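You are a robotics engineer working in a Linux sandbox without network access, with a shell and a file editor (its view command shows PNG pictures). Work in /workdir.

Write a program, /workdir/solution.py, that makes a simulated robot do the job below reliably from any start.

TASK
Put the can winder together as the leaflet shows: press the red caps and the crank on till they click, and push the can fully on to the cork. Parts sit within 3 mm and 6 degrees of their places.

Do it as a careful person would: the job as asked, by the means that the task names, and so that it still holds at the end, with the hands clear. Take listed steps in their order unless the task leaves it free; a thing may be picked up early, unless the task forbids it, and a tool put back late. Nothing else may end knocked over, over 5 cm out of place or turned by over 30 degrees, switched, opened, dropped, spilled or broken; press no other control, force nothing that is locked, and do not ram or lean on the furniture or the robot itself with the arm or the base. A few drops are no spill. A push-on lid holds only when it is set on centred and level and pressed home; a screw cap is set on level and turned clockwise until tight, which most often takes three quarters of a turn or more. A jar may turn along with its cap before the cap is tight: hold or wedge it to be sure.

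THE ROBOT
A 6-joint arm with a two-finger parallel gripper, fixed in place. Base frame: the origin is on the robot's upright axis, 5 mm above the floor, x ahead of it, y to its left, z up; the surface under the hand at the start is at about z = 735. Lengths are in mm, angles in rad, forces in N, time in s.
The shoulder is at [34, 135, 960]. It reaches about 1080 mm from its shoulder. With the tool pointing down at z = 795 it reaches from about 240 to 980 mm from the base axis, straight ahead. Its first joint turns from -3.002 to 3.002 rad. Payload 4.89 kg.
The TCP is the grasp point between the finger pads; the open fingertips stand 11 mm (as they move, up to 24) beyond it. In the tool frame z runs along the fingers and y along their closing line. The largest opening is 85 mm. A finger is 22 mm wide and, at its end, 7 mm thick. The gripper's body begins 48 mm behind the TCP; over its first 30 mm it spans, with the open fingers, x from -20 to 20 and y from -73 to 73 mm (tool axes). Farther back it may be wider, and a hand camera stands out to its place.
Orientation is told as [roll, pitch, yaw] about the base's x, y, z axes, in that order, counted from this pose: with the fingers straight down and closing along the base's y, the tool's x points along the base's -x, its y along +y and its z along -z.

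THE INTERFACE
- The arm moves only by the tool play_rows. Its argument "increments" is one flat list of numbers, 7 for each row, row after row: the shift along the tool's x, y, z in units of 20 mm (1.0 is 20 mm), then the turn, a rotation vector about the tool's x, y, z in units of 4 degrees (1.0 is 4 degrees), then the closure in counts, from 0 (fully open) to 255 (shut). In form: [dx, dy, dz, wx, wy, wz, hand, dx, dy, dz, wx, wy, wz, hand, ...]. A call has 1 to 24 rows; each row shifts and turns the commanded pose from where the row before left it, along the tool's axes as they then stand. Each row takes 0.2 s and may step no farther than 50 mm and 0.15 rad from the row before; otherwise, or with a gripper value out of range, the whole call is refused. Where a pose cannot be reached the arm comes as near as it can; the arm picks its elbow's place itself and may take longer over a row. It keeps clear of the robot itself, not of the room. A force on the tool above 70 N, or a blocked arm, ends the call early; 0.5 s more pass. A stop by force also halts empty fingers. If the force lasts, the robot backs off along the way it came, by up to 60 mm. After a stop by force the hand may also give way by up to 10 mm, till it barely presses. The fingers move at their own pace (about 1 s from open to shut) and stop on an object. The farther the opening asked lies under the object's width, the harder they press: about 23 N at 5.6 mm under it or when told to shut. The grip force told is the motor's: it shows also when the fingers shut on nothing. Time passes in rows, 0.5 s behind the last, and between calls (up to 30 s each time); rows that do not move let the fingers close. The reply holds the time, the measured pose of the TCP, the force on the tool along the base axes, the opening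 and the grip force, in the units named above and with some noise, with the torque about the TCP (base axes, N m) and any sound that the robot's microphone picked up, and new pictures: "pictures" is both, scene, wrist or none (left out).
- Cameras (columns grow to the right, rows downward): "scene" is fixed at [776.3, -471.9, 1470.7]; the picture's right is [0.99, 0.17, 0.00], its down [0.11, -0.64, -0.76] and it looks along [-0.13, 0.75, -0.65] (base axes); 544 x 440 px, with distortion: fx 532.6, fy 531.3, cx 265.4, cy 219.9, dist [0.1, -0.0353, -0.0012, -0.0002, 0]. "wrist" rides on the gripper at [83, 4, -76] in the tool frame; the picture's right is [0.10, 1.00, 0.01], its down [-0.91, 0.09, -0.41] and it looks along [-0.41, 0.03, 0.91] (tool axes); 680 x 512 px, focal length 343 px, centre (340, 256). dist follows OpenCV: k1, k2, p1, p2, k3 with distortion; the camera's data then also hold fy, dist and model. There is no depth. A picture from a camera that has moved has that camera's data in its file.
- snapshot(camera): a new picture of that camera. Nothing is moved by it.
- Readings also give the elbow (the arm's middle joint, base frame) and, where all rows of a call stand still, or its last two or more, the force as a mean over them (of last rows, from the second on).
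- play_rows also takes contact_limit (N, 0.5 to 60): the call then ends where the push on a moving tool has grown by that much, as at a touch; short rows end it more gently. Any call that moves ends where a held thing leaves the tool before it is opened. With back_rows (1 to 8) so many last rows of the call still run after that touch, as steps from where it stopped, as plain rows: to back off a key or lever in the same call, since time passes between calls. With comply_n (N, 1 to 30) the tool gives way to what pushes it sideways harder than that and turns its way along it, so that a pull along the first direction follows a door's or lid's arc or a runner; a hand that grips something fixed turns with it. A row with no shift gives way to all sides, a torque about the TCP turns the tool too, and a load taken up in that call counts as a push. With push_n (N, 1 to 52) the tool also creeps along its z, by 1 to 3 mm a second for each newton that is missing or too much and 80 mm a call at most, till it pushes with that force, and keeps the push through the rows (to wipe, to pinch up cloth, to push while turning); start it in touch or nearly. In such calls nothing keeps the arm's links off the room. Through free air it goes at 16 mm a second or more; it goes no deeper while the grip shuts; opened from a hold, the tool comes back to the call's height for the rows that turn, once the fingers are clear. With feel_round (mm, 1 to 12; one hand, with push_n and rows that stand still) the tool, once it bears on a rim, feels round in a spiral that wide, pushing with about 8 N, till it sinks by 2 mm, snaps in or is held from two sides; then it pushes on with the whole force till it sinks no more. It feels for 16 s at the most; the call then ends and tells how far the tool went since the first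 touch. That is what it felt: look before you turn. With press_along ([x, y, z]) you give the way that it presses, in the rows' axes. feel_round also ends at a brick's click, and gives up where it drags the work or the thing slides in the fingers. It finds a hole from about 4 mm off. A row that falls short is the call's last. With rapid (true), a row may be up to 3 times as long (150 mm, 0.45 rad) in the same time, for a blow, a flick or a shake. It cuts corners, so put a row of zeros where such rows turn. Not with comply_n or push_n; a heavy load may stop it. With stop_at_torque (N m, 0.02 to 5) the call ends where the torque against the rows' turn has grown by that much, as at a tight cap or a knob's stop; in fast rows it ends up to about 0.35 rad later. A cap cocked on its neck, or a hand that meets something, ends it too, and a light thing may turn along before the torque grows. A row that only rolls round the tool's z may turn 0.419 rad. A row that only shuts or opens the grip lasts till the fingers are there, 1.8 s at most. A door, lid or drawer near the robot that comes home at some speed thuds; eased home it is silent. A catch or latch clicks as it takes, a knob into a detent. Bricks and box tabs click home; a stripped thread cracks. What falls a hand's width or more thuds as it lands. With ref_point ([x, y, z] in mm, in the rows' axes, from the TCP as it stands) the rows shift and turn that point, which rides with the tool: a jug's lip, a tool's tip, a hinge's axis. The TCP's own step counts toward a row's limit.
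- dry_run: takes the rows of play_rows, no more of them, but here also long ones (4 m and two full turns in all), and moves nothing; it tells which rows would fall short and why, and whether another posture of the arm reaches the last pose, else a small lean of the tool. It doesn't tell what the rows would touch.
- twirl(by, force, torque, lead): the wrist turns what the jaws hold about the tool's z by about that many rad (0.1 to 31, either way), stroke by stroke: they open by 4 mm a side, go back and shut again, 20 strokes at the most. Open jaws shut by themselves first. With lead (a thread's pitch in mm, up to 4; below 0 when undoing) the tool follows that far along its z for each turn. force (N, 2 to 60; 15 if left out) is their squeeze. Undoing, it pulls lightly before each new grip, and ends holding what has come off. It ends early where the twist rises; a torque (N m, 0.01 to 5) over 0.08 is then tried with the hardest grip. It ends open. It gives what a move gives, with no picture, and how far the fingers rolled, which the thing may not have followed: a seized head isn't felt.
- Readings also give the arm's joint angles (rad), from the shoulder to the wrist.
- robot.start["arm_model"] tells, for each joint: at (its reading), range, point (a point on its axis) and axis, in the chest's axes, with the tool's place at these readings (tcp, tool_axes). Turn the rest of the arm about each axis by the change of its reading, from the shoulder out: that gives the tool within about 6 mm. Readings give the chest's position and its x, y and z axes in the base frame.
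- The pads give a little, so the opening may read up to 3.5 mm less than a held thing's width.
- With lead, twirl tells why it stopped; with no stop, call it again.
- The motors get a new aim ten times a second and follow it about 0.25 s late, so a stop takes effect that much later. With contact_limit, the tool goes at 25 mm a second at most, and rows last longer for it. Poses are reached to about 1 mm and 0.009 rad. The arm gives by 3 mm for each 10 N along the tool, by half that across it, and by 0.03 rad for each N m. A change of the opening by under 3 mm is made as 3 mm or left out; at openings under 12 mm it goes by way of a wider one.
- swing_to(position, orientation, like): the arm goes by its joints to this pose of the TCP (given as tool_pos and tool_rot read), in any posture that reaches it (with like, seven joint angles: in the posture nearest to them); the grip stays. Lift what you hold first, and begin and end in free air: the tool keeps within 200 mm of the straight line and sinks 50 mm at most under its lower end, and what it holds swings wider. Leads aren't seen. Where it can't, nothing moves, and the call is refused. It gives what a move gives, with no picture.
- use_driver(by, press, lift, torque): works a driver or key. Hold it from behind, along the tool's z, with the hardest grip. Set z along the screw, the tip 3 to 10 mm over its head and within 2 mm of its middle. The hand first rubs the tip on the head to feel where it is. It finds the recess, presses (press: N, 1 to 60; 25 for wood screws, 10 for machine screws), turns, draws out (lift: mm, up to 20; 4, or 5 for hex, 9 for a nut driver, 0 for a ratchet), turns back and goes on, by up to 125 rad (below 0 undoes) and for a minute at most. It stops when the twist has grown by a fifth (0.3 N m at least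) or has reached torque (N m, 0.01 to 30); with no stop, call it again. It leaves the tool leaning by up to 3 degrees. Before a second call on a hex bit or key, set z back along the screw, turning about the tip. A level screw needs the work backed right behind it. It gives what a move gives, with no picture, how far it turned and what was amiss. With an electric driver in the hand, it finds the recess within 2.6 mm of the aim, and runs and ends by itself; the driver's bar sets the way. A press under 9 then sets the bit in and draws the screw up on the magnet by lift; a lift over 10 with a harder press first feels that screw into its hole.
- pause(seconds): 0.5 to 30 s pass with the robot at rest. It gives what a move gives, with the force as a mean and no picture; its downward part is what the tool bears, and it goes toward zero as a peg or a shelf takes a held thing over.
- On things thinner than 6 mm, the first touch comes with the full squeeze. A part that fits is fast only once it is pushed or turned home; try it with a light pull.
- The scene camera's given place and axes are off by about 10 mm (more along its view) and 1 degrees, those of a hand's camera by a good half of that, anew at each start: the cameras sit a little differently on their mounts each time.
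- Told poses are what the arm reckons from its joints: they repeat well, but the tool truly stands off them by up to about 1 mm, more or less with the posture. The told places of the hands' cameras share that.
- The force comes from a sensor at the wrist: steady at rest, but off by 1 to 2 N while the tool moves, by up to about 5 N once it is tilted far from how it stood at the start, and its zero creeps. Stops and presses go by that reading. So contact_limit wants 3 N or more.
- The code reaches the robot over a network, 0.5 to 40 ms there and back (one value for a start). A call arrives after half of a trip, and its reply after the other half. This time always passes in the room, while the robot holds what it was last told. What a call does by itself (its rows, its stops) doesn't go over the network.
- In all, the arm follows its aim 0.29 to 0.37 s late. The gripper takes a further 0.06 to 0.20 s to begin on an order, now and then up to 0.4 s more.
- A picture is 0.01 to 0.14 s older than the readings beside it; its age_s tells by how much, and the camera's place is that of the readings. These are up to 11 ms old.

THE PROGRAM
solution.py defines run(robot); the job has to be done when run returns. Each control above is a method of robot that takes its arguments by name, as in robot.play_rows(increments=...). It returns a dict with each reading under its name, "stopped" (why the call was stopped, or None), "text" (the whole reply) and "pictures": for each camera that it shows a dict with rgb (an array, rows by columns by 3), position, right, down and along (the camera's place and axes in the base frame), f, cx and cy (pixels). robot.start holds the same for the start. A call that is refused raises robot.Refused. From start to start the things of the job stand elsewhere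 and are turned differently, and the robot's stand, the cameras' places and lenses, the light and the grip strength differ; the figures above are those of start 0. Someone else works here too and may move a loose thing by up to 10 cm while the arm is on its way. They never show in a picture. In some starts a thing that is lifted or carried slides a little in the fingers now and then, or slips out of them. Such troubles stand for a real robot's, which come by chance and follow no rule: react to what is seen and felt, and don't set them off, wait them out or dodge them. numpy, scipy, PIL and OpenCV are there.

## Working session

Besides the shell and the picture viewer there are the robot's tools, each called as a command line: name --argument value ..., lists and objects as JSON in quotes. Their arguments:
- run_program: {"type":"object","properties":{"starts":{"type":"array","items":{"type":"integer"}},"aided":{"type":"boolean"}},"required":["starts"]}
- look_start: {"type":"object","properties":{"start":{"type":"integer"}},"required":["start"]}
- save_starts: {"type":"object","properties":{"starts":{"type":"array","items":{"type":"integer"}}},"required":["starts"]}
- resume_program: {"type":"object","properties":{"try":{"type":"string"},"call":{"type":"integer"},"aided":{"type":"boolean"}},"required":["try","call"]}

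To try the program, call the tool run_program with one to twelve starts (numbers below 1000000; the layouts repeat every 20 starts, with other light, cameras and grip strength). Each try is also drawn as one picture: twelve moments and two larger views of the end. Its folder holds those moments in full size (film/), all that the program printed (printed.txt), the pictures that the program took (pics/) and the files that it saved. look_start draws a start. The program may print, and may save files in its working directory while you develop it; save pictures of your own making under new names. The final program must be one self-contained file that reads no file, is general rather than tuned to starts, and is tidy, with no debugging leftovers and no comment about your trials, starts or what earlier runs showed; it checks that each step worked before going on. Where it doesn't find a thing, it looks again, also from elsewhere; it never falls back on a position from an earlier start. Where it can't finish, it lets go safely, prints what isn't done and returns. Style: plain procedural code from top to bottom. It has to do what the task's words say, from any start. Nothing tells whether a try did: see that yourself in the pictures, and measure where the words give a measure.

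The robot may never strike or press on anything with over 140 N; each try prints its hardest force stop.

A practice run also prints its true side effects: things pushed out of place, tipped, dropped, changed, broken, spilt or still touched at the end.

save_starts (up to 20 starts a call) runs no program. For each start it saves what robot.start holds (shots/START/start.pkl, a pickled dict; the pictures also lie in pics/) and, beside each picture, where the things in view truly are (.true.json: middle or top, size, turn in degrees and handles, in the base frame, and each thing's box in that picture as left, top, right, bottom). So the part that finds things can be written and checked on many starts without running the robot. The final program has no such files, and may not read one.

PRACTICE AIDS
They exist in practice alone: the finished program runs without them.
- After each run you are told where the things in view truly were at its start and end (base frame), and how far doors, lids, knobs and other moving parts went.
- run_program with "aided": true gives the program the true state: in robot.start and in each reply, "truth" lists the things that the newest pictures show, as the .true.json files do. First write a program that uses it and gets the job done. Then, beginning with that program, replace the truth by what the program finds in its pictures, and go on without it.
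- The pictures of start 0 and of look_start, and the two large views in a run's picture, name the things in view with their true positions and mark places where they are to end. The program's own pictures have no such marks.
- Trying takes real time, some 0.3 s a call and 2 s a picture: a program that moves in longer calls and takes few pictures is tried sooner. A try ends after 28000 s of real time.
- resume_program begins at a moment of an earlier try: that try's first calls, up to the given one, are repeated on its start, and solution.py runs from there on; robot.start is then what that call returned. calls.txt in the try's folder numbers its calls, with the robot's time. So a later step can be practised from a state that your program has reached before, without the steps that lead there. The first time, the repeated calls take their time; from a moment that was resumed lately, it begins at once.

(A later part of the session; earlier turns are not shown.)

```bash
cd /workdir && cat src/80_grips.py src/82_handle.py src/85_steps.py src/90_run.py
```

```text
# ---------------------------------------------------------------- planning grips

# For each kind of part, the ways to hold it: the point between the pads, the closing line, the width there,
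# how far the fingertips should reach beyond the point, and a demerit.
GRIPS = {
    "post": [((0, 0, 88), Y, 44, 12, 0), ((0, 0, 86), X, 20, 12, 0.3),
             ((0, 0, 60), Y, 44, 10, 1), ((0, 0, 60), X, 20, 10, 1.3)],
    "spindle": [((96, 0, 0), Y, 19.8, 10, 0)],
    "cap": [((0, 0, 8.3), Y, 50.8, 6, 0), ((0, 0, 10), X, 26.8, 7.5, 1.5)],
    "crank": [((-17, 0, -22.4), Z, 68.8, 9, 0), ((-30.6, 0, -CRANK_THROW), X, 41.2, 9, 1.5),
              ((-15, 0, -8), Y, 24, 10, 1.5), ((-25, 0, -CRANK_THROW), Y, 24.2, 9, 3)],
    "can": [((40, 0, 0), Y, 50, 12, 0)],
    "guide": [((0, 0, 56), Y, 17.8, 10, 0), ((0, 0, 56), X, 28, 10, 0)],
    "spool": [((0, 0, 40), Y, 52, 12, 0)],
}
STEEPEST = 62 * DEG
APPROACH, HOVER = 45, 7


def grips(job, part):
    """All grips on the part, each with the tool's pose in the part's frame."""
    found = []
    for point, closing, width, depth, demerit in GRIPS[part.kind]:
        width *= job.scale
        for y, angle, short in itertools.product((closing, -closing), np.arange(0, 360, 7.5), (0, 0.4, 0.75, 1, 1.15)):
            T = pose(np.array(point) * job.scale, np.c_[np.cross(y, np.roll(y, 1)), y, np.roll(y, 1)])
            T = T @ turn(Y * angle * DEG) @ pose(Z * (depth * (1 - short) - fingertip(width)))
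            lever = np.linalg.norm(np.cross(np.array(point) * job.scale - part.shape["middle"], part.pose[2, :3]))
            found.append(SimpleNamespace(tool=T, width=width, demerit=demerit + 2 * short + lever / 20))
    return found


def equals(part, T, order=None):
    """The poses that the part's symmetry makes the same as T."""
    kind = KINDS[part.kind]
    order = order or kind["order"]
    return [T @ turn(kind["axis"] * 2 * np.pi * k / order) for k in range(order)]


def wrist_is_clear(job, T, points):
    """Whether the arm's last link keeps off the table and the things on it."""
    link = arm_posture(job, T[:3, 3], T[:3, 2])[1]
    joint = apply(T, -Z * job.arm.tool) - job.arm.wrist * link
    return joint[2] > job.board[2, 3] + 85 and np.linalg.norm(points - joint, axis=1).min() > 85


def tightness(job, T, width, sweep, points):
    """How cramped the hand is at the pose T, round a thing this wide, and when shifted from there by each of sweep.

    Gives a demerit, infinite where the hand doesn't fit, and the opening to come or go with."""
    if not (ground_clearance(job, T, hand_boxes(width)[:4]) > 1 and ground_clearance(job, T, hand_boxes(width)[4:]) > 5
            and reachable(job, T) and inside_room(job, T) and wrist_is_clear(job, T, points)):
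        return np.inf, None
    options = []
    for margin, demerit in ((9, 0), (4, 1)):
        opening = min(FULL_OPENING, width + 2 * margin)
        boxes = np.vstack([hand_boxes(opening), hand_boxes(width)[:2]])
        room = min(clearance(shifted(T, by), boxes, points) for by in [np.zeros(3), *sweep])
        options.append((demerit + (max(0, 10 - room) / 3.5) ** 2 if room > 1.5 else np.inf, opening))
        if room > 10:
            break
    return min(options)


def best_hand(job, grip, poses, sweep, points):
    """The best of the part's poses for the hand to be at with this grip: demerit, that pose and the opening."""
    tools = np.array(poses) @ grip.tool
    tilts = np.arccos(np.clip(-tools[:, 2, 2], -1, 1))
    best = np.inf, None, None
    for k in np.argsort(tilts):
        demerit = (tilts[k] / (25 * DEG)) ** 2
        if tilts[k] > STEEPEST or demerit >= best[0]:
            break
        cramp, opening = tightness(job, tools[k], grip.width, [-tools[k, :3, 2] * APPROACH, *sweep], points)
        demerit += cramp + 0.1 * wrist_roll(job, tools[k]) ** 2 + max(0, 25 - spare_reach(job, tools[k])) / 10
        if demerit < best[0]:
            best = demerit, poses[k], opening
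    return best


def plan_transfer(job, part, starts, goals, sweep=()):
    """The best grip that takes the part from one of the starts to one of the goals, or None."""
    points = obstacles(job, but=[part, job.work_board])
    ups = [np.array(poses)[:, 2, :3] for poses in (starts, goals)]
    ranked = []
    for grip in grips(job, part):
        tilts = np.array([np.arccos(min(1, (-up @ grip.tool[:3, 2]).max())) for up in ups])
        if tilts.max() <= STEEPEST:
            ranked.append((grip.demerit + ((tilts / (25 * DEG)) ** 2).sum(), grip))
    plan, least = None, np.inf
    for bound, grip in sorted(ranked, key=lambda entry: entry[0]):
        if bound >= least:
            break
        taking, start, opening = best_hand(job, grip, starts, [Z * 30], points)
        if taking >= least or clearance(grip.tool, hand_boxes(grip.width)[8:], part.shape["skin"]) < 4:
            continue
        putting, goal, release = best_hand(job, grip, goals, sweep, points)
        if grip.demerit + taking + putting < least:
            least = grip.demerit + taking + putting
            plan = SimpleNamespace(grip=grip, start=start, goal=goal, opening=opening, release=release, demerit=least)
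    return plan


def free_spot(job, part):
    """A roomy, level spot near the base at which to set a part down."""
    cells = apply(job.board, grid(np.arange(-330, 331, 30), np.r_[-220, -75:76:25])).reshape(-1, 3)
    cells[:, 2] = ground_height(job, cells)
    points = obstacles(job, but=[part, job.work_board])[::3, :2]

    def merit(cell):
        room = np.linalg.norm(points - cell[:2], axis=1).min()
        reach = spare_reach(job, shifted(TOOL_DOWN, cell))
        return min(room, 130) - 0.05 * np.linalg.norm(cell - job.base.pose[:3, 3]) - max(0, abs(reach - 270) - 150)

    return max(cells, key=merit)


def plan_stopover(job, part, goals, sweep):
    """A transfer that leaves the part where another grip can take it on to one of the goals, or None."""
    spot = free_spot(job, part)
    for up in KINDS[part.kind]["ups"]:
        rests = [shifted(resting_pose(job, part, up, yaw * DEG), spot) for yaw in range(0, 360, 30)]
        onward = plan_transfer(job, part, rests, goals, sweep)
        if onward:
            starts = equals(part, part.pose)
            plan = plan_transfer(job, part, starts, equals(part, onward.start)) or plan_transfer(job, part, starts, rests)
            if plan:
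                return plan
    return None


# ---------------------------------------------------------------- taking and setting down


def aim_fingers(job, opening):
    """Sets the opening that the fingers take during the next move."""
    job.closure = int(np.clip(round(255 * (1 - opening / FULL_OPENING)), 0, 255))


def set_fingers(job, opening):
    aim_fingers(job, opening)
    play(job, [], rest=2)


def force(job):
    return np.array(job.reply.get("mean force", job.reply["force"]))


def holding(job):
    """Whether the part is still between the fingers. If it is not, it is expected somewhere under them."""
    part = job.held
    if part is not None and job.reply["grip_width"] < 3:
        DEBUG('LOST', part.kind, job.reply['stopped'])
        T = job.tool @ job.hold
        middle = apply(T, part.shape["middle"])
        part.pose, job.held = shifted(T, Z * (surface_height(job, middle) + 15 - middle[2])), None
        move(job, shifted(job.aim, Z * 40), step=15, rest=5)
    return job.held is not None


def take_hold(job, part, plan):
    """Closes the planned grip on a located part, unless it has been moved meanwhile. Tells whether it holds."""
    grip, others = plan.grip, bodies(job, but=[part, job.work_board])
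    aim_fingers(job, plan.opening)
    if not travel(job, plan.start @ grip.tool @ pose(-Z * APPROACH), pictures="wrist"):
        return False
    view = hand_view(job)
    T, quality = fit_pose(part.shape, plan.start, [view], (2, 2, 0.3, 0.003, 0.003, 0.02), others=others)
    DEBUG('pregrasp', quality, np.round(offset(part, T, plan.start), 1))
    SHOW(job, [view], part, T)
    if quality < PLAUSIBLE:
        return False
    target = T @ grip.tool
    settle(job, target @ pose(-Z * APPROACH))
    move(job, target, step=5, contact_limit=5)
    DEBUG('at grasp', (inverse(target) @ job.tool)[:3, 3], force(job))
    if np.linalg.norm((job.tool - target)[:3, 3]) < 3:
        error = inverse(target) @ job.tool
        hold = inverse(grip.tool @ pose(error[:3, 3] * [1, 0, 1]) @ turn(rotvec_of(error) * Y))
        set_fingers(job, 0)
        DEBUG('closed', job.reply['grip_width'], grip.width, job.reply['finger_force'], force(job))
        if abs(job.reply["grip_width"] - grip.width + 0.5) < 3:
            job.held, job.hold, job.width = part, hold, grip.width
            return True
        set_fingers(job, plan.opening)
    move(job, target @ pose(-Z * APPROACH), step=15)
    return False


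def let_go(job):
    """Opens the fingers a little and draws the hand back along them."""
    job.held.pose, job.held = job.tool @ job.hold, None
    set_fingers(job, job.width + 9)
    move(job, job.aim @ pose(-Z * APPROACH), step=12)
    trim_aim(job)


def sight_in(job, target, way):
    """Brings the held part short of where the hand's target has it, and looks how it and the base sit now."""
    near = shifted(target, -way * 12)
    asides = [shifted(near, Z * 15 + near[:3, :3] @ (x, y, 0) * [1, 1, 0]) for x in (18, -18) for y in (18, -18)]
    points, movers, views = obstacles(job), moving_boxes(job, job.width), []
    for T in (max(asides, key=lambda T: min(15, room_at(job, T, movers, points)) * reachable(job, T)), near):
        travel(job, T, pictures="wrist")
        if not holding(job):
            return False
        views.append(hand_view(job))
    track_hold(job, views)
    track_base(job, views[1:])
    return True


def set_down(job, T=None):
    """Sets the held part down at the pose T, or else on a free spot, and lets go once it is borne."""
    part = job.held
    if T is None:
        spot, grip = free_spot(job, part), SimpleNamespace(tool=inverse(job.hold), width=job.width)
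        rests = [E for up in KINDS[part.kind]["ups"] for yaw in range(0, 360, 30)
                 for E in equals(part, shifted(resting_pose(job, part, up, yaw * DEG), spot))]
        T = best_hand(job, grip, rests, [], obstacles(job, but=[job.work_board]))[1]
        if T is None:
            T = uprighted(pose(spot, job.tool[:3, :3]), -Z, spot) @ job.hold
            T = shifted(T, Z * (spot[2] - apply(T, part.shape["corners"])[:, 2].min()))
    if sight_in(job, shifted(T @ inverse(job.hold), Z * 15), -Z):
        move(job, shifted(T @ inverse(job.hold), Z * 15), step=15, rest=1)
        move(job, shifted(job.aim, -Z * 45), step=3, contact_limit=4)
        if holding(job):
            let_go(job)


# ---------------------------------------------------------------- the leaflet's steps

AXIS_Y, AXIS_HEIGHT, SPINDLE_TIP = POST_SOCKETS[0][1], SOCKET_FLOOR + SLOT_FLOOR + SHAFT_RADIUS, -132
CAP_HEIGHT = SOCKET_FLOOR + POST_HEIGHT - CAP_SKIRT
SOCKET_DEPTH = SLAB_TOP - SOCKET_FLOOR

# A step's seat is in the base's frame. The part goes on along `way` over `stretch`; some click at the end.
Step = namedtuple("Step", "name kind seat way stretch clicks")
STEPS = (
    Step("post at the can's end", "post", (*POST_SOCKETS[1], SOCKET_FLOOR), -Z, SOCKET_DEPTH, False),
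    Step("post at the crank's end", "post", (*POST_SOCKETS[0], SOCKET_FLOOR), -Z, SOCKET_DEPTH, False),
    Step("spindle", "spindle", (SPINDLE_TIP, AXIS_Y, AXIS_HEIGHT), -Z, POST_HEIGHT - SLOT_FLOOR + 4, False),
    Step("cap at the crank's end", "cap", (*POST_SOCKETS[0], CAP_HEIGHT), -Z, CAP_SKIRT, True),
    Step("cap at the can's end", "cap", (*POST_SOCKETS[1], CAP_HEIGHT), -Z, CAP_SKIRT, True),
    Step("crank", "crank", (SPINDLE_TIP + COLLAR_FACE, AXIS_Y, AXIS_HEIGHT), X, COLLAR_FACE, True),
    Step("can", "can", (SPINDLE_TIP + CORK_START, AXIS_Y, AXIS_HEIGHT), -X, CORK_END - CORK_START, True),
    Step("twine guide", "guide", (*GUIDE_SOCKET, SOCKET_FLOOR), -Z, SOCKET_DEPTH, False),
    Step("spool", "spool", (*SPOOL_PIN, SLAB_TOP), -Z, PIN_TOP - SLAB_TOP, False))
GENTLE, FIRM = 8, 48


def seat_of(job, step):
    return job.base.pose @ pose(np.array(step.seat) * job.scale)


def way_of(job, step):
    return job.base.pose[:3, :3] @ step.way


def clicked(job):
    return any(sound in str(job.reply.get("heard")) for sound in ("click", "snap", "pop"))


def push_home(job, step, target):
    """Pushes the held part toward the hand's target, yielding sideways. Tells whether it went home."""
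    way = way_of(job, step)
    play(job, [], rest=2)
    free = force(job)
    move(job, target, step=4, contact_limit=6)
    home = False
    for _ in range(60):
        load, short = force(job) - free, (target - job.tool)[:3, 3] @ way
        push, sideways = -load @ way, load - way * (load @ way)
        DEBUG('push', (job.tool - target)[:3, 3] @ job.base.pose[:3, :3], load @ job.base.pose[:3, :3], job.reply.get('heard'), job.reply['grip_width'])
        home = clicked(job) if step.clicks else push > GENTLE and abs(short) < 3.5
        if home or short < -22 or push > (FIRM if step.clicks and short < 3.5 else GENTLE) or not holding(job):
            break
        play(job, [shifted(job.aim, 2 * way + 0.12 * unit(sideways) * max(0, np.linalg.norm(sideways) - 1))], rest=2)
    move(job, job.tool, step=4, rest=1)
    return home


def fit_on(job, step, plan):
    """Carries the held part to its seat and pushes it home. Tells whether it is there, still in the hand."""
    part, variant = job.held, inverse(seat_of(job, step)) @ plan.goal
    lead = step.stretch * job.scale + HOVER

    def hand_at(back):
        return shifted(seat_of(job, step) @ variant @ inverse(job.hold), -way_of(job, step) * back)

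    for across in (0, 0, 2, -2):
        if not sight_in(job, hand_at(lead), way_of(job, step)):
            return False
        if tightness(job, hand_at(0), job.width, [], obstacles(job))[0] == np.inf:
            return False
        aside = unit(np.cross(way_of(job, step), job.tool[:3, 1])) * across
        settle(job, shifted(hand_at(lead), aside), job.hold[:3, 3] if part.kind != "spindle" else np.zeros(3))
        SAVE(job, 'hover')
        if holding(job) and push_home(job, step, shifted(hand_at(0), aside)):
            return True
        if not holding(job):
            return False
        DEBUG('NOT HOME', step.name)
        move(job, shifted(job.aim, way_of(job, step) * ((hand_at(lead) - job.aim)[:3, 3] @ way_of(job, step))), step=5)
    return False


def crank_angle(job, crank):
    """How far the mounted crank is turned from hanging straight down."""
    up = (inverse(job.base.pose) @ crank.pose)[:3, 2]
    return np.arctan2(-up[1], up[2])


def true_up(job, along, angle):
    """With the can in the hand, shifts the spindle along its axis and turns it; the turning lets the posts stand up."""
    axis = job.base.pose[:3, 0]
    start = shifted(job.tool, axis * along)
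    move(job, start, step=3)
    for turned in (angle + (20 * DEG if angle < 0 else -20 * DEG), angle):
        now = rotvec_of(job.aim @ inverse(start)) @ axis
        play(job, [nudged(start, np.r_[0, 0, 0, axis * a], (start @ job.hold)[:3, 3]) for a in np.linspace(now, turned, 12)], rest=1)
        DEBUG('true_up', force(job), job.reply.get('heard'))


def refit_mounted(job, step, part, views):
    """Fits a part on its seat. Tells whether it is seen there."""
    seat, others = seat_of(job, step), bodies(job, but=[part, job.work_board])
    poses = [seat]
    if part.kind == "crank":
        poses = best_placings(part.shape, equals(part, seat, 72), 4, views, others, keep=3)
    T, quality = max((fit_pose(part.shape, T, views, (4, 2, 2, 0.04, 0.04, 0.04), (9, 6, 4, 2.5, 2), others, seat)
                      for T in poses), key=lambda fit: fit[1])
    DEBUG('check', step.name, quality, apply(inverse(seat) @ T, part.shape['middle']) - part.shape['middle'], rotvec_of(inverse(seat) @ T) / DEG)
    if quality > PLAUSIBLE:
        part.pose = T
    return quality > PLAUSIBLE and np.linalg.norm((inverse(seat) @ T)[:3, 3] * [0.3, 1, 1]) < 3


def plan_step(job, step, part):
    """A transfer to the seat, or else one to a stopover. Also tells which of the two it is."""
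    goals = equals(part, seat_of(job, step), 24 if part.kind == "crank" else None)
    if part.kind == "crank":
        goals = [T for T in goals if T[2, 2] > -0.3]
    sweep = [-way_of(job, step) * (step.stretch + HOVER)]
    plan = plan_transfer(job, part, equals(part, part.pose), goals, sweep)
    return (plan, True) if plan else (plan_stopover(job, part, goals, sweep), False)


def carry_out(job, step):
    """Works on a step until its part is seen on its seat. Gives that part, or None."""
    loose = [thing for thing in job.things if thing.kind == step.kind and not thing.mounted]
    loose.sort(key=lambda part: np.inf if part.pose is None else -middle_of(part)[2])
    for _ in range(10):
        part = loose[0]
        SAVE(job, 'attempt')
        aim_fingers(job, FULL_OPENING)
        plan, direct = plan_step(job, step, part) if locate(job, part) else (None, False)
        DEBUG('plan', direct, plan and (plan.demerit, plan.grip.width))
        if plan is None:
            return None
        if not take_hold(job, part, plan):
            continue
        move(job, shifted(job.aim, Z * 30), step=10)
        if not holding(job):
            continue
        if not direct:
            set_down(job, plan.goal)
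        elif fit_on(job, step, plan):
            if part.kind == "can":
                true_up(job, (seat_of(job, step) - job.tool @ job.hold)[:3, 3] @ job.base.pose[:3, 0], 0)
            let_go(job)
            aim_fingers(job, FULL_OPENING)
            part.pose, part.mounted = seat_of(job, step), True
            views = look_around(job, middle_of(part), 210, (40, 110) if part.kind == "crank" else (50, 130), subject=part)
            track_base(job, views)
            part.mounted = refit_mounted(job, step, part, views)
            SHOW(job, views, part, part.pose); TRUTH(job, part.kind)
            if part.mounted:
                return part
        elif holding(job):
            set_down(job)
    return None


# ---------------------------------------------------------------- the job


def find_work_place(job):
    """Finds the board, the base and the loose parts. Tells whether the base was found."""
    start = hand_view(job)
    job.mount = inverse(job.tool) @ start["camera"]
    views = [start]
    for _ in range(3):
        job.board = rough_board(job, [make_view(job.robot.start["pictures"]["scene"])] + [correct_view(job, v, 10) for v in views])
        job.things = []
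        for x in (-90, 90):
            make_thing(job, "leaflet", job.board @ pose((x, 120, -BOARD_THICKNESS)))
        views = [correct_view(job, view, 8) for view in survey_views(job)]
        base = calibrate(job, views)
        if base is not None:
            views = [correct_view(job, view) for view in views]
            map_fixtures(job, base, views)
            for kind in ("spindle", "can", "guide", "cap", "cap", "crank", "spool", "post", "post"):
                part = make_thing(job, kind)
                part.pose = search(job, part, views)[1]
            return True
    return False


def run(robot):
    robot = Counted(robot)  # DEBUG
    job = SimpleNamespace(robot=robot, arm=arm_sizes(robot.start), scale=0.965, shapes=kit_shapes(0.965),
                          camera_error=np.eye(4), closure=0, things=[], held=None, done=[])
    read(job, robot.start)
    job.aim = job.tool
    if find_work_place(job):
        assemble(job)


def assemble(job):
    for step in STEPS[len(job.done):]:
        DEBUG('=====', step.name)
        part = carry_out(job, step)
        if part is None:
            break
        job.done.append(part)
    SAVE(job, 'end')
    views = look_around(job, apply(job.base.pose, (-20, -20, 80)), 260, (30, 90, 150), 50)
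    track_base(job, views)
    for step, part in zip(STEPS, job.done):
        refit_mounted(job, step, part, views)
    FINAL(job)
    if len(job.done) < len(STEPS):
        print("Not done:", ", ".join(step.name for step in STEPS[len(job.done):]))
```

```bash
cd /workdir && cat dev/x_debug.py dev/build.sh dev/ed.py dev/brief.py dev/at.py dev/env.py dev/t_find.py dev/t_plan.py; ls start0/pics runs/012_start2 | head -60
```

```text
import pickle, time, os
np.set_printoptions(suppress=True,linewidth=200,precision=2)
_LOG=open('log.txt','w'); _N=[0]
def DEBUG(*a):
    print(f'[{_N[0]}]',*[round(float(x),2) if isinstance(x,(float,np.floating)) else x for x in a],file=_LOG,flush=True)
class Counted:
    def __init__(s,r): s.r=r; s.start=r.start; s.Refused=r.Refused; s.log=open('replies.txt','w')
    def __getattr__(s,n):
        f=getattr(s.r,n)
        def g(**k):
            _N[0]+=1; r=f(**k)
            print(f'[{_N[0]}]',n,{a:b for a,b in k.items() if a!='increments'},len(k.get('increments',()))//7,' | '.join(l for l in r['text'].split('\n') if not l.startswith(('joint','elbow','chest'))),file=s.log,flush=True)
            return r
        return g
def SAVE(job,name):
    import copy; d=copy.deepcopy({k:v for k,v in vars(job).items() if k not in('robot','reply','shapes')})
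    for t in d['things']: t.shape=None
    pickle.dump((d,_N[0]),open(f'state_{_N[0]}_{name}.pkl','wb'))
def LOAD(robot,path):
    d,_N[0]=pickle.load(open(path,'rb')); job=SimpleNamespace(robot=robot,**d); read(job,robot.start); job.aim=d.get('aim',job.tool); job.shapes=kit_shapes(job.scale); [setattr(t,'shape',job.shapes[t.kind]) for t in job.things]; return job
_S=[0]
def SHOW(job,views,part,T,allv=None):
    for v in views:
        size=420; items=[(part.shape,T if T is not None else part.pose)]
        box=pixels(v,apply(items[0][1],part.shape['corners'])); c=(box.min(0)+box.max(0))/2; r=min(340,np.ptp(box,axis=0).max()/2+45)
        if r==340: c=v['centre']
        k=size/2/r; A=np.array([[-k,0,size/2+k*c[0]],[0,-k,size/2+k*c[1]]])
        im=cv2.warpAffine((255*(v['tones'][...,::-1]/255)**0.8).astype(np.uint8),A,(size,size),flags=cv2.INTER_CUBIC)
        for (shape,P),col,oth in ((items[0],(0,255,0),bodies(job,but=[part,job.work_board])),((job.base.shape,job.base.pose),(255,255,0),items+bodies(job,but=[part,job.base,job.work_board]))):
            M=inverse(v['camera'])@P; ch,_=visible_edges(shape,M,v,oth)
            for p in project(v,apply(M,shape['points'][ch]))@A[:,:2].T+A[:,2]: cv2.circle(im,tuple((p*16).round().astype(int).tolist()),10,col,-1,cv2.LINE_AA,4)
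        cv2.putText(im,f'{_S[0]} [{_N[0]}]',(3,14),0,0.5,(0,255,255),1)
        cv2.imwrite(f's{_S[0]:03d}_{part.kind}@{_N[0]}.jpg',im); _S[0]+=1
    pickle.dump(dict(views=[{k:(x.round().astype(np.uint8) if k=='tones' else x) for k,x in v.items() if isinstance(k,str)} for v in allv or views],T=T,part=job.things.index(part) if False else [t is part for t in job.things].index(True),
        things=[(t.kind,t.pose,t.mounted) for t in job.things],job={k:x for k,x in vars(job).items() if k in('scale','board','board_hues','table_hues','hold','tool','camera_error','mount','arm')},truth=job.reply.get('truth')),open(f'{"h" if allv else "d"}{_S[0]-1:03d}_{part.kind}@{_N[0]}.pkl','wb'))
NAMES={'post':'slotted post','spindle':'winder spindle','can':'edged can','spool':'twine spool','guide':'green twine guide','cap':'red post cap','crank':'crank','base':'winder base'}
def TRUTH(job,kind):
    T=job.reply.get('truth') or []
    T=T['things'] if isinstance(T,dict) else T
    for t in T:
        if t['name']==NAMES[kind]: DEBUG('  truth',kind,apply(inverse(job.base.pose),t['centre'])/job.scale,t['yaw']-heading(job.base.pose[:3,0])/DEG,t['size'],(np.array(t['foot_top_z'])-job.base.pose[2,3])/job.scale,{k:v for k,v in t.items() if k not in('name','centre','yaw','size','foot_top_z','box')})
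def FINAL(job):
    T=job.reply.get('truth') or []
    T=T['things'] if isinstance(T,dict) else T
    b=[t for t in T if t['name']=='winder base']
    if not b: return
    B=pose([*b[0]['centre'][:2],job.base.pose[2,3]],job.base.pose[:3,:3]); out=[]
    for st in STEPS:
        want=np.array(st.seat)*job.scale+job.shapes[st.kind]['middle']
        E=[apply(inverse(B),t['centre'])-want for t in T if t['name']==NAMES[st.kind]]
        out.append(f"{st.kind[:3]} "+(','.join(f'{x:.0f}' for x in min(E,key=np.linalg.norm)) if E else '?'))
    DEBUG('FINAL',' '.join(out).replace('-0','0'))
#!/bin/bash
# build.sh [extra files]: solution.py = src/* + extras
cd /workdir; cat src/*.py "$@" > solution.py; python3 -m py_compile solution.py
import glob
def sub(old,new,count=1):
    hits=[f for f in sorted(glob.glob('/workdir/src/*.py')) if old in open(f).read()]
    assert len(hits)==1 or (count==0 and hits),(old,hits)
    for f in hits:
        s=open(f).read(); assert count==0 or s.count(old)==count,(old,s.count(old))
        open(f,'w').write(s.replace(old,new))
def func(name,new):
    import re
    hits=[f for f in sorted(glob.glob('/workdir/src/*.py')) if f'\ndef {name}(' in open(f).read()]
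    assert len(hits)==1,(name,hits)
    s=open(hits[0]).read(); a=s.index(f'\ndef {name}(')+1; b=s.find('\n\n\n',a); b=len(s)-1 if b<0 else b
    new=new.strip('\n')
    open(hits[0],'w').write(s[:a]+new+s[b:] if new else s[:a-3]+s[b:])
import sys,re,glob,numpy as np
for d in sorted(sum((glob.glob(f'/workdir/runs/{a}*') for a in sys.argv[1:]),[]),key=lambda f:int(f.split('start')[1])):
    out=[];F=0;prev=None
    for l in open(d+'/log.txt'):
        n=l.split(']')[0][1:]
        if '=====' in l: out.append('|'+l.split('===== ')[1].replace('twine ','')[:3]); F=0
        elif ' push ' in l:
            v=re.findall(r'\[([^\]]*)\]',l); f=np.linalg.norm([float(x) for x in v[2].split()]); F=max(F,f)
            if 'None' not in l: out.append(f'{F:.0f}N'+l.split('] ')[-1].split()[0][0])
        elif 'NOT HOME' in l: out.append(f'NH@{n}({F:.0f})'); F=0
        elif ' hold ' in l:
            v=re.findall(r'\[([^\]]*)\]',l); a,b=(np.linalg.norm([float(x) for x in w.split()]) for w in v[1:3])
            if a>2 or b>2.5: out.append(f'h@{n}({a:.0f},{b:.0f}d)')
        elif ' plan False' in l: out.append(f'stop@{n}')
        elif ' locate ' in l and (' near ' not in l or 'False' in l or float(l.split()[4])<.62 or float(l.split('[')[2].split()[0])>10): out.append(f'loc@{n}{l.split()[3][0]}{l.split()[4][1:]}')
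        elif ' pregrasp ' in l and float(l.split()[2])<.5: out.append(f'pre@{n}:{l.split()[2]}')
        elif ' check ' in l and float(l.split('[')[1].split()[-1])<.45: out.append(f'chk@{n}{l.split()[2][:3]}')
        elif 'FINAL' in l: out.append('\n     '+l.split('FINAL')[1].strip())
        elif re.match(r'\[\d+\] [A-Z]{3}',l): out.append(l.split()[1]+'@'+n)
    print(d.split('/')[-1],' '.join(out))
import sys,glob,re,os
sys.path.insert(0,'/workdir/dev')
from mont import *
def shots(run,calls):
    # map call numbers to SHOW pictures by replaying the log order
    d=glob.glob(f'/workdir/runs/{run}')[0]; F=sorted(glob.glob(d+'/s[0-9]*.jpg'))
    return [f for f in F if '@' in f and int(f.split('@')[1][:-4]) in calls]
if __name__=='__main__':
    ims=[]
    for a in sys.argv[3:]:
        run,c=a.split(':'); ims+=[cv2.resize(cv2.imread(f),None,fx=float(sys.argv[2]),fy=float(sys.argv[2]),interpolation=cv2.INTER_AREA) for f in shots(run,[int(x) for x in c.split(',')])]
    mont(ims,int(sys.argv[1]),'/workdir/view/a.png')
import glob,json,pickle,sys,time,os
os.environ["OPENBLAS_NUM_THREADS"]="1"
for _f in sorted(glob.glob('/workdir/src/*.py')): exec(compile(open(_f).read(),_f,'exec'))
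sys.path.insert(0,'/workdir/dev'); from mont import mont
np.set_printoptions(suppress=True,linewidth=200,precision=2)
cv2.setNumThreads(1)
def true_base(s):
    for k in (s%20,s%20+20):
        for c in('scene','wrist'):
            for t in json.load(open(f'/workdir/shots/{k}/pics/000_{c}.true.json'))['things']:
                if t['name']=='winder base': return pose([*t['centre'][:2],t['foot_top_z'][0]])@turn(Z*t['yaw']*DEG),t['size'][0]/240
    return None,None
def draw(v,items,r=None,size=375,others=(),text=None,full=False):
    U=[]
    for shape,T in items:
        M=inverse(v['camera'])@T
        ch,o=visible_edges(shape,M,v,others); U.append(project(v,apply(M,shape['points'][ch])))
    uv=np.vstack(U)
    box=pixels(v,apply(items[0][1],items[0][0]['corners']))
    c=(box.min(0)+box.max(0))/2; r=r or min(340,np.ptp(box,axis=0).max()/2+12); h=size
    if full: c=v['centre']; r=340; h=size*512//680
    k=size/2/r
    A=np.array([[-k,0,size/2+k*c[0]],[0,-k,h/2+k*c[1]]])
    im=cv2.warpAffine((255*(v['tones'][...,::-1]/255)**0.8).astype(np.uint8),A,(size,h),flags=cv2.INTER_CUBIC)
    for p in uv@A[:,:2].T+A[:,2]: cv2.circle(im,tuple((p*16).round().astype(int)),10,(0,255,0),-1,cv2.LINE_AA,4)
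    if text: cv2.putText(im,text,(3,14),0,0.5,(0,255,255),1)
    return im
def DEBUG(*a): 
    if os.environ.get('V'): print(*[round(float(x),3) if isinstance(x,(float,np.floating)) else x for x in a])
def SHOW(*a,**k): pass
SURVEYS=sorted(glob.glob('/workdir/runs/*/survey.pkl'),key=lambda f:int(f.split('start')[1].split('/')[0]))
def load_survey(f):
    D=pickle.load(open(f,'rb'))
    job=SimpleNamespace(arm=SimpleNamespace(**D['arm']),scale=0.965,shapes=kit_shapes(0.965),camera_error=np.eye(4),closure=0,things=[],held=None,board=D['board'],mount=D['mount'])
    for v in D['views']: v['tones']=v['tones'].astype(np.float32); correct_view(job,v,8)
    g=lambda T:T['things'] if isinstance(T,dict) else T
    T=list(g(D['truth']))
    T+=[t for t in g(D['truth2']) if not any(u['name']==t['name'] for u in T)]
    return int(f.split('start')[1].split('/')[0]),job,D['views'],T
def pmap(fn,items):
    import multiprocessing as mp
    with mp.Pool(2) as p: return p.map(fn,items,1)
KIND={'slotted post':'post','winder spindle':'spindle','edged can':'can','twine spool':'spool','green twine guide':'guide','red post cap':'cap','crank':'crank'}
def load_cal(f):
    s,job,views,T=load_survey(f)
    job.scale,job.camera_error,job.mount,B=pickle.load(open(f'/workdir/cache/cal{s}.pkl','rb'))
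    job.shapes=kit_shapes(job.scale); job.board=B@pose(-np.array(BASE_ON_BOARD)*job.scale)
    for v in views: correct_view(job,v)
    return s,job,views,T,B
def load_show(f):
    D=pickle.load(open(f,'rb')); job=SimpleNamespace(**D['job'],things=[],held=None); job.shapes=kit_shapes(job.scale)
    for v in D['views']: v['tones']=v['tones'].astype(np.float32)
    for k,P,m in D['things']:
        t=make_thing(job,k,P); t.mounted=m
        if k=='base': job.base=t
        if k=='board': job.work_board=t
    return job,D['views'],job.things[D['part']],D['T'],D['truth']
from env import *
def one(f):
    s,job,views,T,B=load_cal(f); t0=time.time(); out=[]
    map_fixtures(job,B,views)
    for k in ('spindle','can','guide','cap','cap','crank','spool','post','post'):
        p=make_thing(job,k); q,p.pose=search(job,p,views)
        if p.pose is None: out.append(f'{k} MISS {q:.2f}'); continue
        m=apply(p.pose,p.shape['middle']); e=min(np.linalg.norm(m-t['centre']) for t in T if KIND.get(t['name'])==k)
        L=inverse(job.board)@p.pose
        x=''
        if k=='can' and L[0,0]>0 or k=='cap' and L[2,2]<0.8 or k=='post' and L[2,2]<-.5 or e>3: x='!!!'
        if k=='cap' and L[2,2]<0.999: x+='t%.0f'%(np.arccos(L[2,2])/DEG)
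        if k in('can',) and os.environ.get('W'): x+=str((L[:3,3]/job.scale).round())
        out.append(f'{k[:3]} {q:.2f} {e:.1f}{x}')
    pickle.dump([(t.kind,t.pose) for t in job.things],open(f'/workdir/cache/things{s}.pkl','wb'))
    return f'{s} '+'|'.join(out)+f' {time.time()-t0:.0f}s'
S=[f for f in SURVEYS if len(sys.argv)==1 or f.split('start')[1].split('/')[0] in sys.argv[1:]]
print('\n'.join(pmap(one,S)))
from env import *
def load_things(f):
    s,job,views,T,B=load_cal(f)
    job.things=[]
    for k,P in pickle.load(open(f'/workdir/cache/things{s}.pkl','rb')):
        t=make_thing(job,k,P)
        if k=='base': job.base=t
        if k=='board': job.work_board=t; job.board=P
    return s,job
def one(f):
    s,job=load_things(f); t0=time.time(); out=[]
    for step in STEPS:
        parts=[t for t in job.things if t.kind==step.kind and not t.mounted]
        P=[]
        for p in parts:
            if p.pose is None: continue
            goals=equals(p,seat_of(job,step),24 if p.kind=='crank' else None); sweep=[-way_of(job,step)*(step.stretch+HOVER)]
            pl=plan_transfer(job,p,equals(p,p.pose),goals,sweep); tag=''
            if not pl: pl=plan_stopover(job,p,goals,sweep); tag='STOP'
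            P.append((pl.demerit if pl else 99,p,pl,tag))
        _,p,pl,tag=min(P,key=lambda x:x[0])
        if pl:
            tl=lambda T:angle_between(-(T@pl.grip.tool)[:3,2],Z)/DEG
            out.append(f'{p.kind[:3]}{tag} {pl.demerit:.0f} w{pl.grip.width:.0f}'+(f' {tl(pl.start):.0f}/{tl(pl.goal):.0f}' if tl(pl.start)+tl(pl.goal)>5 else ''))
        else: out.append(f'{p.kind} NONE')
        p.pose=seat_of(job,step); p.mounted=True
    return f'{s} '+'|'.join(out)+f' {time.time()-t0:.0f}s'
if __name__=='__main__':
    S=[f for f in SURVEYS if len(sys.argv)==1 or f.split('start')[1].split('/')[0] in sys.argv[1:]]
    print('\n'.join(pmap(one,S)))
runs/012_start2:
calls.txt
d001_post.pkl
d002_post.pkl
d005_post.pkl
d007_post.pkl
d008_post.pkl
d011_post.pkl
d013_spindle.pkl
d014_spindle.pkl
d017_spindle.pkl
d019_cap.pkl
d020_cap.pkl
d023_cap.pkl
d025_cap.pkl
d026_cap.pkl
d029_cap.pkl
d031_crank.pkl
d032_crank.pkl
d035_crank.pkl
d037_can.pkl
d038_can.pkl
d041_can.pkl
d043_guide.pkl
d044_guide.pkl
d048_guide.pkl
d050_spool.pkl
d051_spool.pkl
d054_spool.pkl
film
film.png
h003_post.pkl
h009_post.pkl
h015_spindle.pkl
h021_cap.pkl
h027_cap.pkl
h033_crank.pkl
h039_can.pkl
h045_guide.pkl
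h046_guide.pkl
h052_spool.pkl
log.txt
pics
printed.txt
replies.txt
s000_post.jpg
s001_post.jpg
s002_post.jpg
s003_post.jpg
s004_post.jpg
s005_post.jpg
s006_post.jpg
s007_post.jpg
s008_post.jpg
s009_post.jpg
s010_post.jpg
s011_post.jpg
s012_spindle.jpg
s013_spindle.jpg
s014_spindle.jpg
```

View /workdir/start0/pics/000_scene.png

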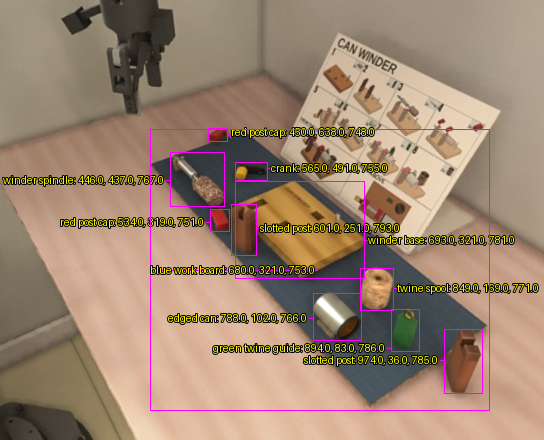

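```bash
cd /workdir && cat dev/x_exp3.py; cat runs/014_start9/log.txt | cut -c1-170; cat runs/013_start1/log.txt | cut -c1-170; ls view pics
```

```text
def run(robot):
    import glob
    robot=Counted(robot); t=robot.start['t']
    cands=[f for f in glob.glob('/workdir/runs/012*/state_*_hover.pkl') if np.linalg.norm(pickle.load(open(f,'rb'))[0]['tool'][:3,3]-robot.start['tool_pos'])<0.6]
    job=LOAD(robot,sorted(cands)[0]); step=STEPS[6]; way=way_of(job,step); B=job.base.pose; R=B[:3,:3]; k=job.scale
    target=shifted(job.aim,way*(step.stretch*k+HOVER))
    play(job,[],rest=2); zero=force(job); m0=np.array(job.reply['moment'])
    def rep(tag):
        T=job.reply['truth']; T=T['things'] if isinstance(T,dict) else T
        P=lambda n:[apply(inverse(B),t['centre']) for t in T if t['name']==NAMES[n]] or [np.full(3,np.nan)]
        caps=sorted(P('cap'),key=lambda p:p[0]); posts=sorted(P('post'),key=lambda p:p[0])
        DEBUG(tag,'x%.1f'%((job.tool-target)[:3,3]@R)[0],'F',((force(job)-zero)@R).round(),'M',((job.reply['moment']-m0)@R).round(1),'gap %.1f'%((P('can')[0][0]-P('spindle')[0][0])/k-36+110.9-CORK_START),'base %.0f'%P('base')[0][0],'capz',[round(c[2]-118.2*k,1) for c in np.array(caps).tolist()],'postz',[round(c[2]-65.7*k,1) for c in np.array(posts).tolist()],job.reply.get('heard') or '')
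    move(job,shifted(target,way*3),step=4,contact_limit=6,rest=2,pictures='both'); rep('in')
    for i in range(12):
        load=force(job)-zero; sideways=load-way*(load@way)
        play(job,[shifted(job.aim,2*way+0.12*unit(sideways)*max(0,np.linalg.norm(sideways)-1))],rest=2,pictures='both'); rep('push')
    move(job,job.tool,step=4,rest=1,pictures='both'); rep('relax')
    move(job,shifted(job.tool,-way*6),step=3,rest=1,pictures='both'); rep('back')
    move(job,shifted(job.aim,-way*5),step=3,rest=1,pictures='both'); rep('back')
    move(job,shifted(job.aim,-way*5),step=3,rest=1,pictures='both'); rep('back')
    move(job,shifted(job.aim,-way*5),step=3,rest=1,pictures='both'); rep('back')
[198] in x-1.5 F [ 1.  0. -1.] M [-0.1 -0.   0. ] gap 5.5 base 0 capz [np.float64(0.7), np.float64(0.7)] postz [np.float64(0.6), np.float64(0.6)] 
[199] push x-4.0 F [ 1.  1. -0.] M [-0.1 -0.1  0. ] gap 2.5 base 0 capz [np.float64(0.7), np.float64(0.7)] postz [np.float64(0.6), np.float64(0.6)] 
[200] push x-4.9 F [ 3. -0. -0.] M [-0.1 -0.   0.1] gap 1.7 base 0 capz [np.float64(0.7), np.float64(0.7)] postz [np.float64(0.6), np.float64(0.6)] 
[201] push x-6.5 F [ 5. -0. -1.] M [-0.1 -0.   0. ] gap 1.7 base 0 capz [np.float64(0.7), np.float64(0.7)] postz [np.float64(0.6), np.float64(0.6)] 
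[202] push x-7.1 F [ 7.  0. -0.] M [-0.1 -0.1  0. ] gap 2.5 base 0 capz [np.float64(0.7), np.float64(0.7)] postz [np.float64(0.6), np.float64(0.6)] 
[203] push x-8.1 F [10.  0.  1.] M [-0.1 -0.   0. ] gap 1.7 base 0 capz [np.float64(0.7), np.float64(0.7)] postz [np.float64(0.6), np.float64(0.6)] 
[204] push x-9.0 F [14.  0.  1.] M [-0.1 -0.1  0.1] gap 1.0 base 0 capz [np.float64(0.7), np.float64(0.7)] postz [np.float64(0.6), np.float64(0.6)] 
[205] push x-11.0 F [14.  0.  1.] M [-0.1 -0.1  0.1] gap 1.7 base -0 capz [np.float64(0.7), np.float64(0.7)] postz [np.float64(0.6), np.float64(0.6)] 
[206] push x-12.3 F [15.  0.  1.] M [-0.1 -0.   0. ] gap 1.7 base -2 capz [np.float64(1.7), np.float64(1.7)] postz [np.float64(1.6), np.float64(0.6)] 
[207] push x-13.7 F [16. -0.  2.] M [-0.1  0.   0. ] gap 1.7 base -2 capz [np.float64(1.7), np.float64(1.7)] postz [np.float64(1.6), np.float64(0.6)] 
[208] push x-19.2 F [9. 1. 1.] M [-0.1 -0.  -0.1] gap 1.7 base -8 capz [np.float64(1.7), np.float64(1.7)] postz [np.float64(1.6), np.float64(1.6)] 
[209] push x-20.0 F [12.  0.  1.] M [-0.  -0.1 -0.1] gap 1.7 base -9 capz [np.float64(1.7), np.float64(1.7)] postz [np.float64(1.6), np.float64(1.6)] 
[210] push x-20.9 F [15. -0.  1.] M [-0.  -0.1 -0.1] gap 1.0 base -9 capz [np.float64(1.7), np.float64(1.7)] postz [np.float64(1.6), np.float64(1.6)] 
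[211] relax x-18.4 F [ 4. -0. -0.] M [-0.1  0.  -0. ] gap 1.7 base -9 capz [np.float64(1.7), np.float64(1.7)] postz [np.float64(1.6), np.float64(1.6)] 
[212] back x-11.9 F [-2.  0. -0.] M [-0.1 -0.  -0. ] gap 1.7 base -9 capz [np.float64(0.7), np.float64(1.7)] postz [np.float64(0.6), np.float64(1.6)] 
[213] back x-7.7 F [-5. -1.  0.] M [-0.1 -0.  -0. ] gap 2.5 base -9 capz [np.float64(1.7), np.float64(1.7)] postz [np.float64(0.6), np.float64(1.6)] 
[214] back x-3.5 F [-4. -1. -0.] M [-0.1  0.  -0. ] gap 5.5 base -9 capz [np.float64(1.7), np.float64(1.7)] postz [np.float64(0.6), np.float64(1.6)] 
[215] back x1.8 F [-5. -1.  1.] M [-0.1 -0.  -0. ] gap 11.6 base -9 capz [np.float64(1.7), np.float64(1.7)] postz [np.float64(1.6), np.float64(1.6)] 
[265] in x-1.1 F [ 4. -1.  1.] M [0.1 0.  0. ] gap 8.1 base 0 capz [np.float64(-0.2), np.float64(-0.2)] postz [np.float64(0.1), np.float64(-0.9)] 
[266] push x-3.2 F [ 3. -1. -0.] M [ 0.1 -0.1  0. ] gap 5.1 base 0 capz [np.float64(-0.2), np.float64(-0.2)] postz [np.float64(0.1), np.float64(-0.9)] 
[267] push x-5.2 F [ 3. -1.  1.] M [ 0.1 -0.1  0. ] gap 3.6 base 0 capz [np.float64(-0.2), np.float64(-0.2)] postz [np.float64(0.1), np.float64(-0.9)] 
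[268] push x-7.1 F [ 5. -1.  0.] M [ 0.1 -0.1  0. ] gap 1.3 base 0 capz [np.float64(-0.2), np.float64(-0.2)] postz [np.float64(0.1), np.float64(-0.9)] 
[269] push x-8.4 F [7. 0. 2.] M [ 0.1  0.  -0. ] gap 1.3 base 0 capz [np.float64(-0.2), np.float64(-0.2)] postz [np.float64(0.1), np.float64(-0.9)] 
[270] push x-9.6 F [ 9. -0. -0.] M [ 0.1 -0.   0. ] gap 1.3 base 0 capz [np.float64(-0.2), np.float64(-0.2)] postz [np.float64(0.1), np.float64(-0.9)] 
[271] push x-10.3 F [11. -0.  1.] M [0.1 0.  0. ] gap 2.1 base -1 capz [np.float64(-0.2), np.float64(-0.2)] postz [np.float64(0.1), np.float64(-0.9)] 
[272] push x-11.1 F [15. -0.  1.] M [ 0.  -0.1 -0. ] gap 1.3 base -1 capz [np.float64(0.8), np.float64(-0.2)] postz [np.float64(0.1), np.float64(-0.9)] 
[273] push x-12.8 F [17. -0.  1.] M [ 0.1  0.1 -0. ] gap 2.1 base -1 capz [np.float64(2.8), np.float64(-0.2)] postz [np.float64(0.1), np.float64(-0.9)] pop
[274] push x-14.3 F [17. -1.  1.] M [0.1 0.2 0. ] gap 1.3 base -2 capz [np.float64(2.8), np.float64(-0.2)] postz [np.float64(1.1), np.float64(0.1)] 
[275] push x-16.7 F [16. -0.  1.] M [ 0.   0.2 -0. ] gap 1.3 base -4 capz [np.float64(3.8), np.float64(0.8)] postz [np.float64(1.1), np.float64(0.1)] 
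[276] push x-18.8 F [16. -0.  1.] M [ 0.   0.2 -0. ] gap 2.1 base -4 capz [np.float64(3.8), np.float64(0.8)] postz [np.float64(1.1), np.float64(0.1)] 
[277] push x-20.9 F [16. -2.  1.] M [ 0.   0.1 -0.1] gap 2.0 base -5 capz [np.float64(3.8), np.float64(0.8)] postz [np.float64(2.1), np.float64(1.1)] 
[278] relax x-18.6 F [ 5. -1. -2.] M [ 0.  0. -0.] gap 2.1 base -5 capz [np.float64(4.8), np.float64(0.8)] postz [np.float64(2.1), np.float64(0.1)] 
[279] back x-12.7 F [-1. -2. -2.] M [ 0.  -0.2  0. ] gap 1.3 base -5 capz [np.float64(4.8), np.float64(0.8)] postz [np.float64(2.1), np.float64(1.1)] 
[280] back x-7.8 F [-3. -1. -3.] M [ 0.1 -0.3  0. ] gap 1.3 base -5 capz [np.float64(1.8), np.float64(0.8)] postz [np.float64(-0.9), np.float64(1.1)] 
[281] back x-2.5 F [-3. -1. -2.] M [ 0.  -0.2 -0. ] gap 2.0 base -5 capz [np.float64(2.8), np.float64(0.8)] postz [np.float64(-0.9), np.float64(1.1)] 
[282] back x2.1 F [-5. -2. -4.] M [ 0.  -0.3  0. ] gap 2.0 base -5 capz [np.float64(2.8), np.float64(0.8)] postz [np.float64(0.1), np.float64(1.1)] 
pics:

view:
a.png
b.png
```

```bash
cd /workdir && sed -n '/===== cap at the crank/,/===== twine/p' runs/012_start2/log.txt | cut -c1-190; tail -5 runs/012_start2/replies.txt | cut -c1-600; cat runs/012_start2/printed.txt | head
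```

```text
[71] ===== cap at the crank's end
[73] search cap [0.86]
[73] locate cap near 0.86 [1.1 0.1]
[73] plan True (np.float64(4.611758352033125), np.float64(50.28372243493094))
[74] pregrasp 0.88 [0.3 0. ]
[75] at grasp [ 0.45 -0.07  0.04] [0.  0.  0.1]
[76] closed 50.4 50.28 85.1 [ 0.28 -0.01  0.34]
[79] hold 0.52 0.54 [-0.28 -0.15  0.3 ] [ 0.01 -0.04 -0.01]
[79] base 0.93 1 [-0.07  0.12  0.15] -0.01
[82] push [-0.06 -0.4   1.01] [-0.42  0.22  0.96] None 50.4
[83] push [-0.05 -0.12  0.91] [-0.43  0.32  4.39] None 50.4
[84] push [0.04 0.23 0.81] [-0.52 -0.99  9.03] None 50.4
[85] push [0.35 0.79 0.61] [-0.43 -0.67 13.43] None 50.4
[86] push [0.07 0.94 0.51] [-0.25 -0.8  17.88] None 50.4
[87] push [0.22 1.08 0.41] [-0.52 -0.44 21.94] None 50.4
[88] push [ 0.35  0.79 -0.69] [-0.78 -1.83 24.88] snap 50.4
[93] base 0.89 1 [ 0.23 -0.06 -0.09] -0.0
[93] check cap at the crank's end 0.8 [-0.12  0.57  0.09] [-0.41 -0.34 -0.12]
[93]   truth cap [-95.23 -38.51 119.41] 179.33 [27.0, 51.0, 17.0] [110.31 127.49] {'tilt': 0}
[93]   truth cap [-115.98 -161.26    5.25] -56.67 [27.0, 51.0, 17.0] [-8.9  19.39] {'tilt': 11}
[93] ===== cap at the can's end
[95] search cap [0.85]
[95] locate cap near 0.85 [1.  4.4]
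[95] plan True (np.float64(4.885684269365158), np.float64(50.28372243493094))
[96] pregrasp 0.74 [0.6 0.2]
[97] at grasp [-0.49  0.76  0.43] [-0.3  0.1 -0.3]
[98] closed 50.8 50.28 86.0 [-0.17 -0.19  0.23]
[101] hold 0.5 0.52 [-0.41 -0.39  0.31] [ 0.12  0.48 -0.2 ]
[101] base 0.97 1 [-0.05 -0.04  0.07] 0.05
[106] push [-0.12  0.15  0.75] [ 0.2  -0.04  1.57] None 50.8
[107] push [0.1  0.35 0.35] [-0.02 -0.51  6.17] None 50.8
[108] push [-0.19  0.22  0.25] [ 0.32 -0.03  8.92] None 50.8
[109] push [-0.18  0.37  0.15] [ 0.1  -0.95 13.36] None 50.8
[110] push [-0.08  1.14 -0.45] [ 0.2  -0.34 15.88] snap 50.8
[115] base 0.92 1 [-0.04 -0.03 -0.12] -0.03
[115] check cap at the can's end 0.82 [-0.09 -0.14 -0.2 ] [-1.16 -0.93 -0.02]
[115]   truth cap [-95.15 -38.42 119.46] 180.31 [27.0, 51.0, 17.0] [110.37 127.55] {'tilt': 0}
[115]   truth cap [ -5.11 -39.79 119.46] 180.31 [27.0, 51.0, 17.0] [110.37 127.55] {'tilt': 0}
[115] ===== crank
[117] search crank [0.76]
[117] locate crank near 0.76 [0.5 0.1]
[117] plan True (np.float64(1.7515420758881604), np.float64(68.10078943943402))
[118] pregrasp 0.73 [0.1 0.3]
[123] at grasp [-0.49 -0.18  0.19] [-0.3  0.3  0.3]
[124] closed 68.3 68.1 84.9 [-0.46  0.17  0.7 ]
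[127] hold 0.57 0.57 [ 0.39 -0.18  0.  ] [-0.06  0.31  0.15]
[127] base 0.94 1 [0.11 0.43 0.01] -0.05
[133] push [-7.1  -0.1   0.17] [0.65 0.22 1.23] None 68.3
[134] push [-5.37  0.39  0.37] [-0.2  -0.29  2.9 ] None 68.3
[135] push [-2.83  0.27  0.46] [ 0.08 -0.12  0.64] None 68.3
[136] push [-1.48  0.42  0.36] [0.09 0.29 0.15] None 68.3
[137] push [0.85 0.38 0.26] [-0.51  0.24  0.35] None 68.3
[138] push [2.19 0.25 0.46] [-0.93  0.3   0.65] None 68.3
[139] push [4.53 0.21 0.76] [-1.05  0.23  2.02] None 68.3
[140] push [6.44 0.2  1.06] [-1.88  0.5   3.98] snap 68.3
[145] base 0.89 1 [-0.09 -0.17 -0.01] 0.01
[145] check crank 0.8 [-0.96 -2.58  0.06] [-6.74  0.79 -0.21]
[145]   truth crank [-141.09  -42.33   83.09] 89.34 [68.0, 24.0, 51.0] [ 46.72 118.45] {'tilt': 90}
[145] ===== can
[147] search can [0.82]
[147] locate can near 0.82 [0.4 0.2]
[147] plan True (np.float64(4.5463104296194095), np.float64(49.49185279028636))
[148] pregrasp 0.86 [0.4 0. ]
[151] at grasp [-0.01 -0.33 -0.28] [ 0.5 -0.6  0.2]
[152] closed 48.8 49.49 85.7 [ 0.59 -0.67  0.49]
[156] hold 0.76 0.77 [ 0.99 -0.06 -0.05] [0.01 0.03 0.08]
[156] base 0.91 1 [-0.16  0.38  0.07] -0.02
[159] push [-0.58 -0.11 -0.27] [ 2.15 -0.06  0.16] None 48.8
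[160] push [-2.2   0.03 -0.27] [2.12 0.17 0.21] None 48.8
[161] push [-4.11  0.19 -0.07] [2.2  0.07 0.37] None 48.8
[162] push [-5.53 -0.03  0.03] [4.64 0.01 0.23] None 48.8
[163] push [-6.24  0.01  0.53] [ 7.19 -0.25  0.61] None 48.8
[164] push [-7.15  0.26  0.73] [10.32 -0.44  1.79] None 48.8
[165] push [-9.28  0.08  0.73] [11.12 -0.47  1.28] pop 48.8
[168] true_up [ 0.4 -0.2 -1.1] None
[169] true_up [ 0.7  0.6 -1.7] None
[173] base 0.9 1 [-0.85 -0.88  0.08] -0.23
[173] check can 0.91 [ 0.41 -0.08  0.31] [-0.07 -0.32 -0.15]
[173]   truth can [ 57.59 -39.3  105.17] -90.4 [50.0, 50.0, 71.0] [ 70.82 139.51] {'tilt': 90}
[173] ===== twine guide
[224] play_rows {'pictures': 'wrist'} 6 t: 458.9 | tool_pos: [594.1, 388.2, 940.0] | tool_rot: [0.003, -0.352, 0.133] | force: [0.7, -0.4, -0.3] | moment: [0.07, 0.12, 0.0] | grip_width: 85.1 | finger_force: 0.1
[225] play_rows {'pictures': 'wrist'} 13 t: 462.2 | tool_pos: [626.1, 369.6, 939.2] | tool_rot: [0.004, -0.354, 1.531] | force: [-0.3, 0.8, 0.0] | moment: [-0.14, -0.02, -0.07] | grip_width: 85.1 | finger_force: 0.1
[226] play_rows {'pictures': 'wrist'} 6 t: 464.2 | tool_pos: [538.6, 350.6, 996.0] | tool_rot: [-0.004, -0.445, 1.878] | force: [0.0, 0.9, -0.4] | moment: [-0.09, 0.02, -0.06] | grip_width: 85.1 | finger_force: 0.2
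[227] play_rows {'pictures': 'wrist'} 10 t: 466.9 | tool_pos: [468.2, 358.5, 995.8] | tool_rot: [-0.002, -0.44, 0.833] | force: [0.4, 0.4, -0.3] | moment: [-0.02, 0.06, -0.05] | grip_width: 85.1 | finger_force: 0.0
[228] play_rows {'pictures': 'wrist'} 10 t: 469.6 | tool_pos: [439.1, 424.5, 995.2] | tool_rot: [-0.002, -0.447, -0.206] | force: [0.1, -1.5, -0.1] | mean force: [0.42, -1.14, -0.07] | moment: [0.23, 0.04, 0.1] | grip_width: 85.1 | finger_force: 0.1
solution.py:1155: RuntimeWarning: invalid value encountered in arccos
  tilts = np.array([np.arccos(min(1, (-up @ grip.tool[:3, 2]).max())) for up in ups])
```

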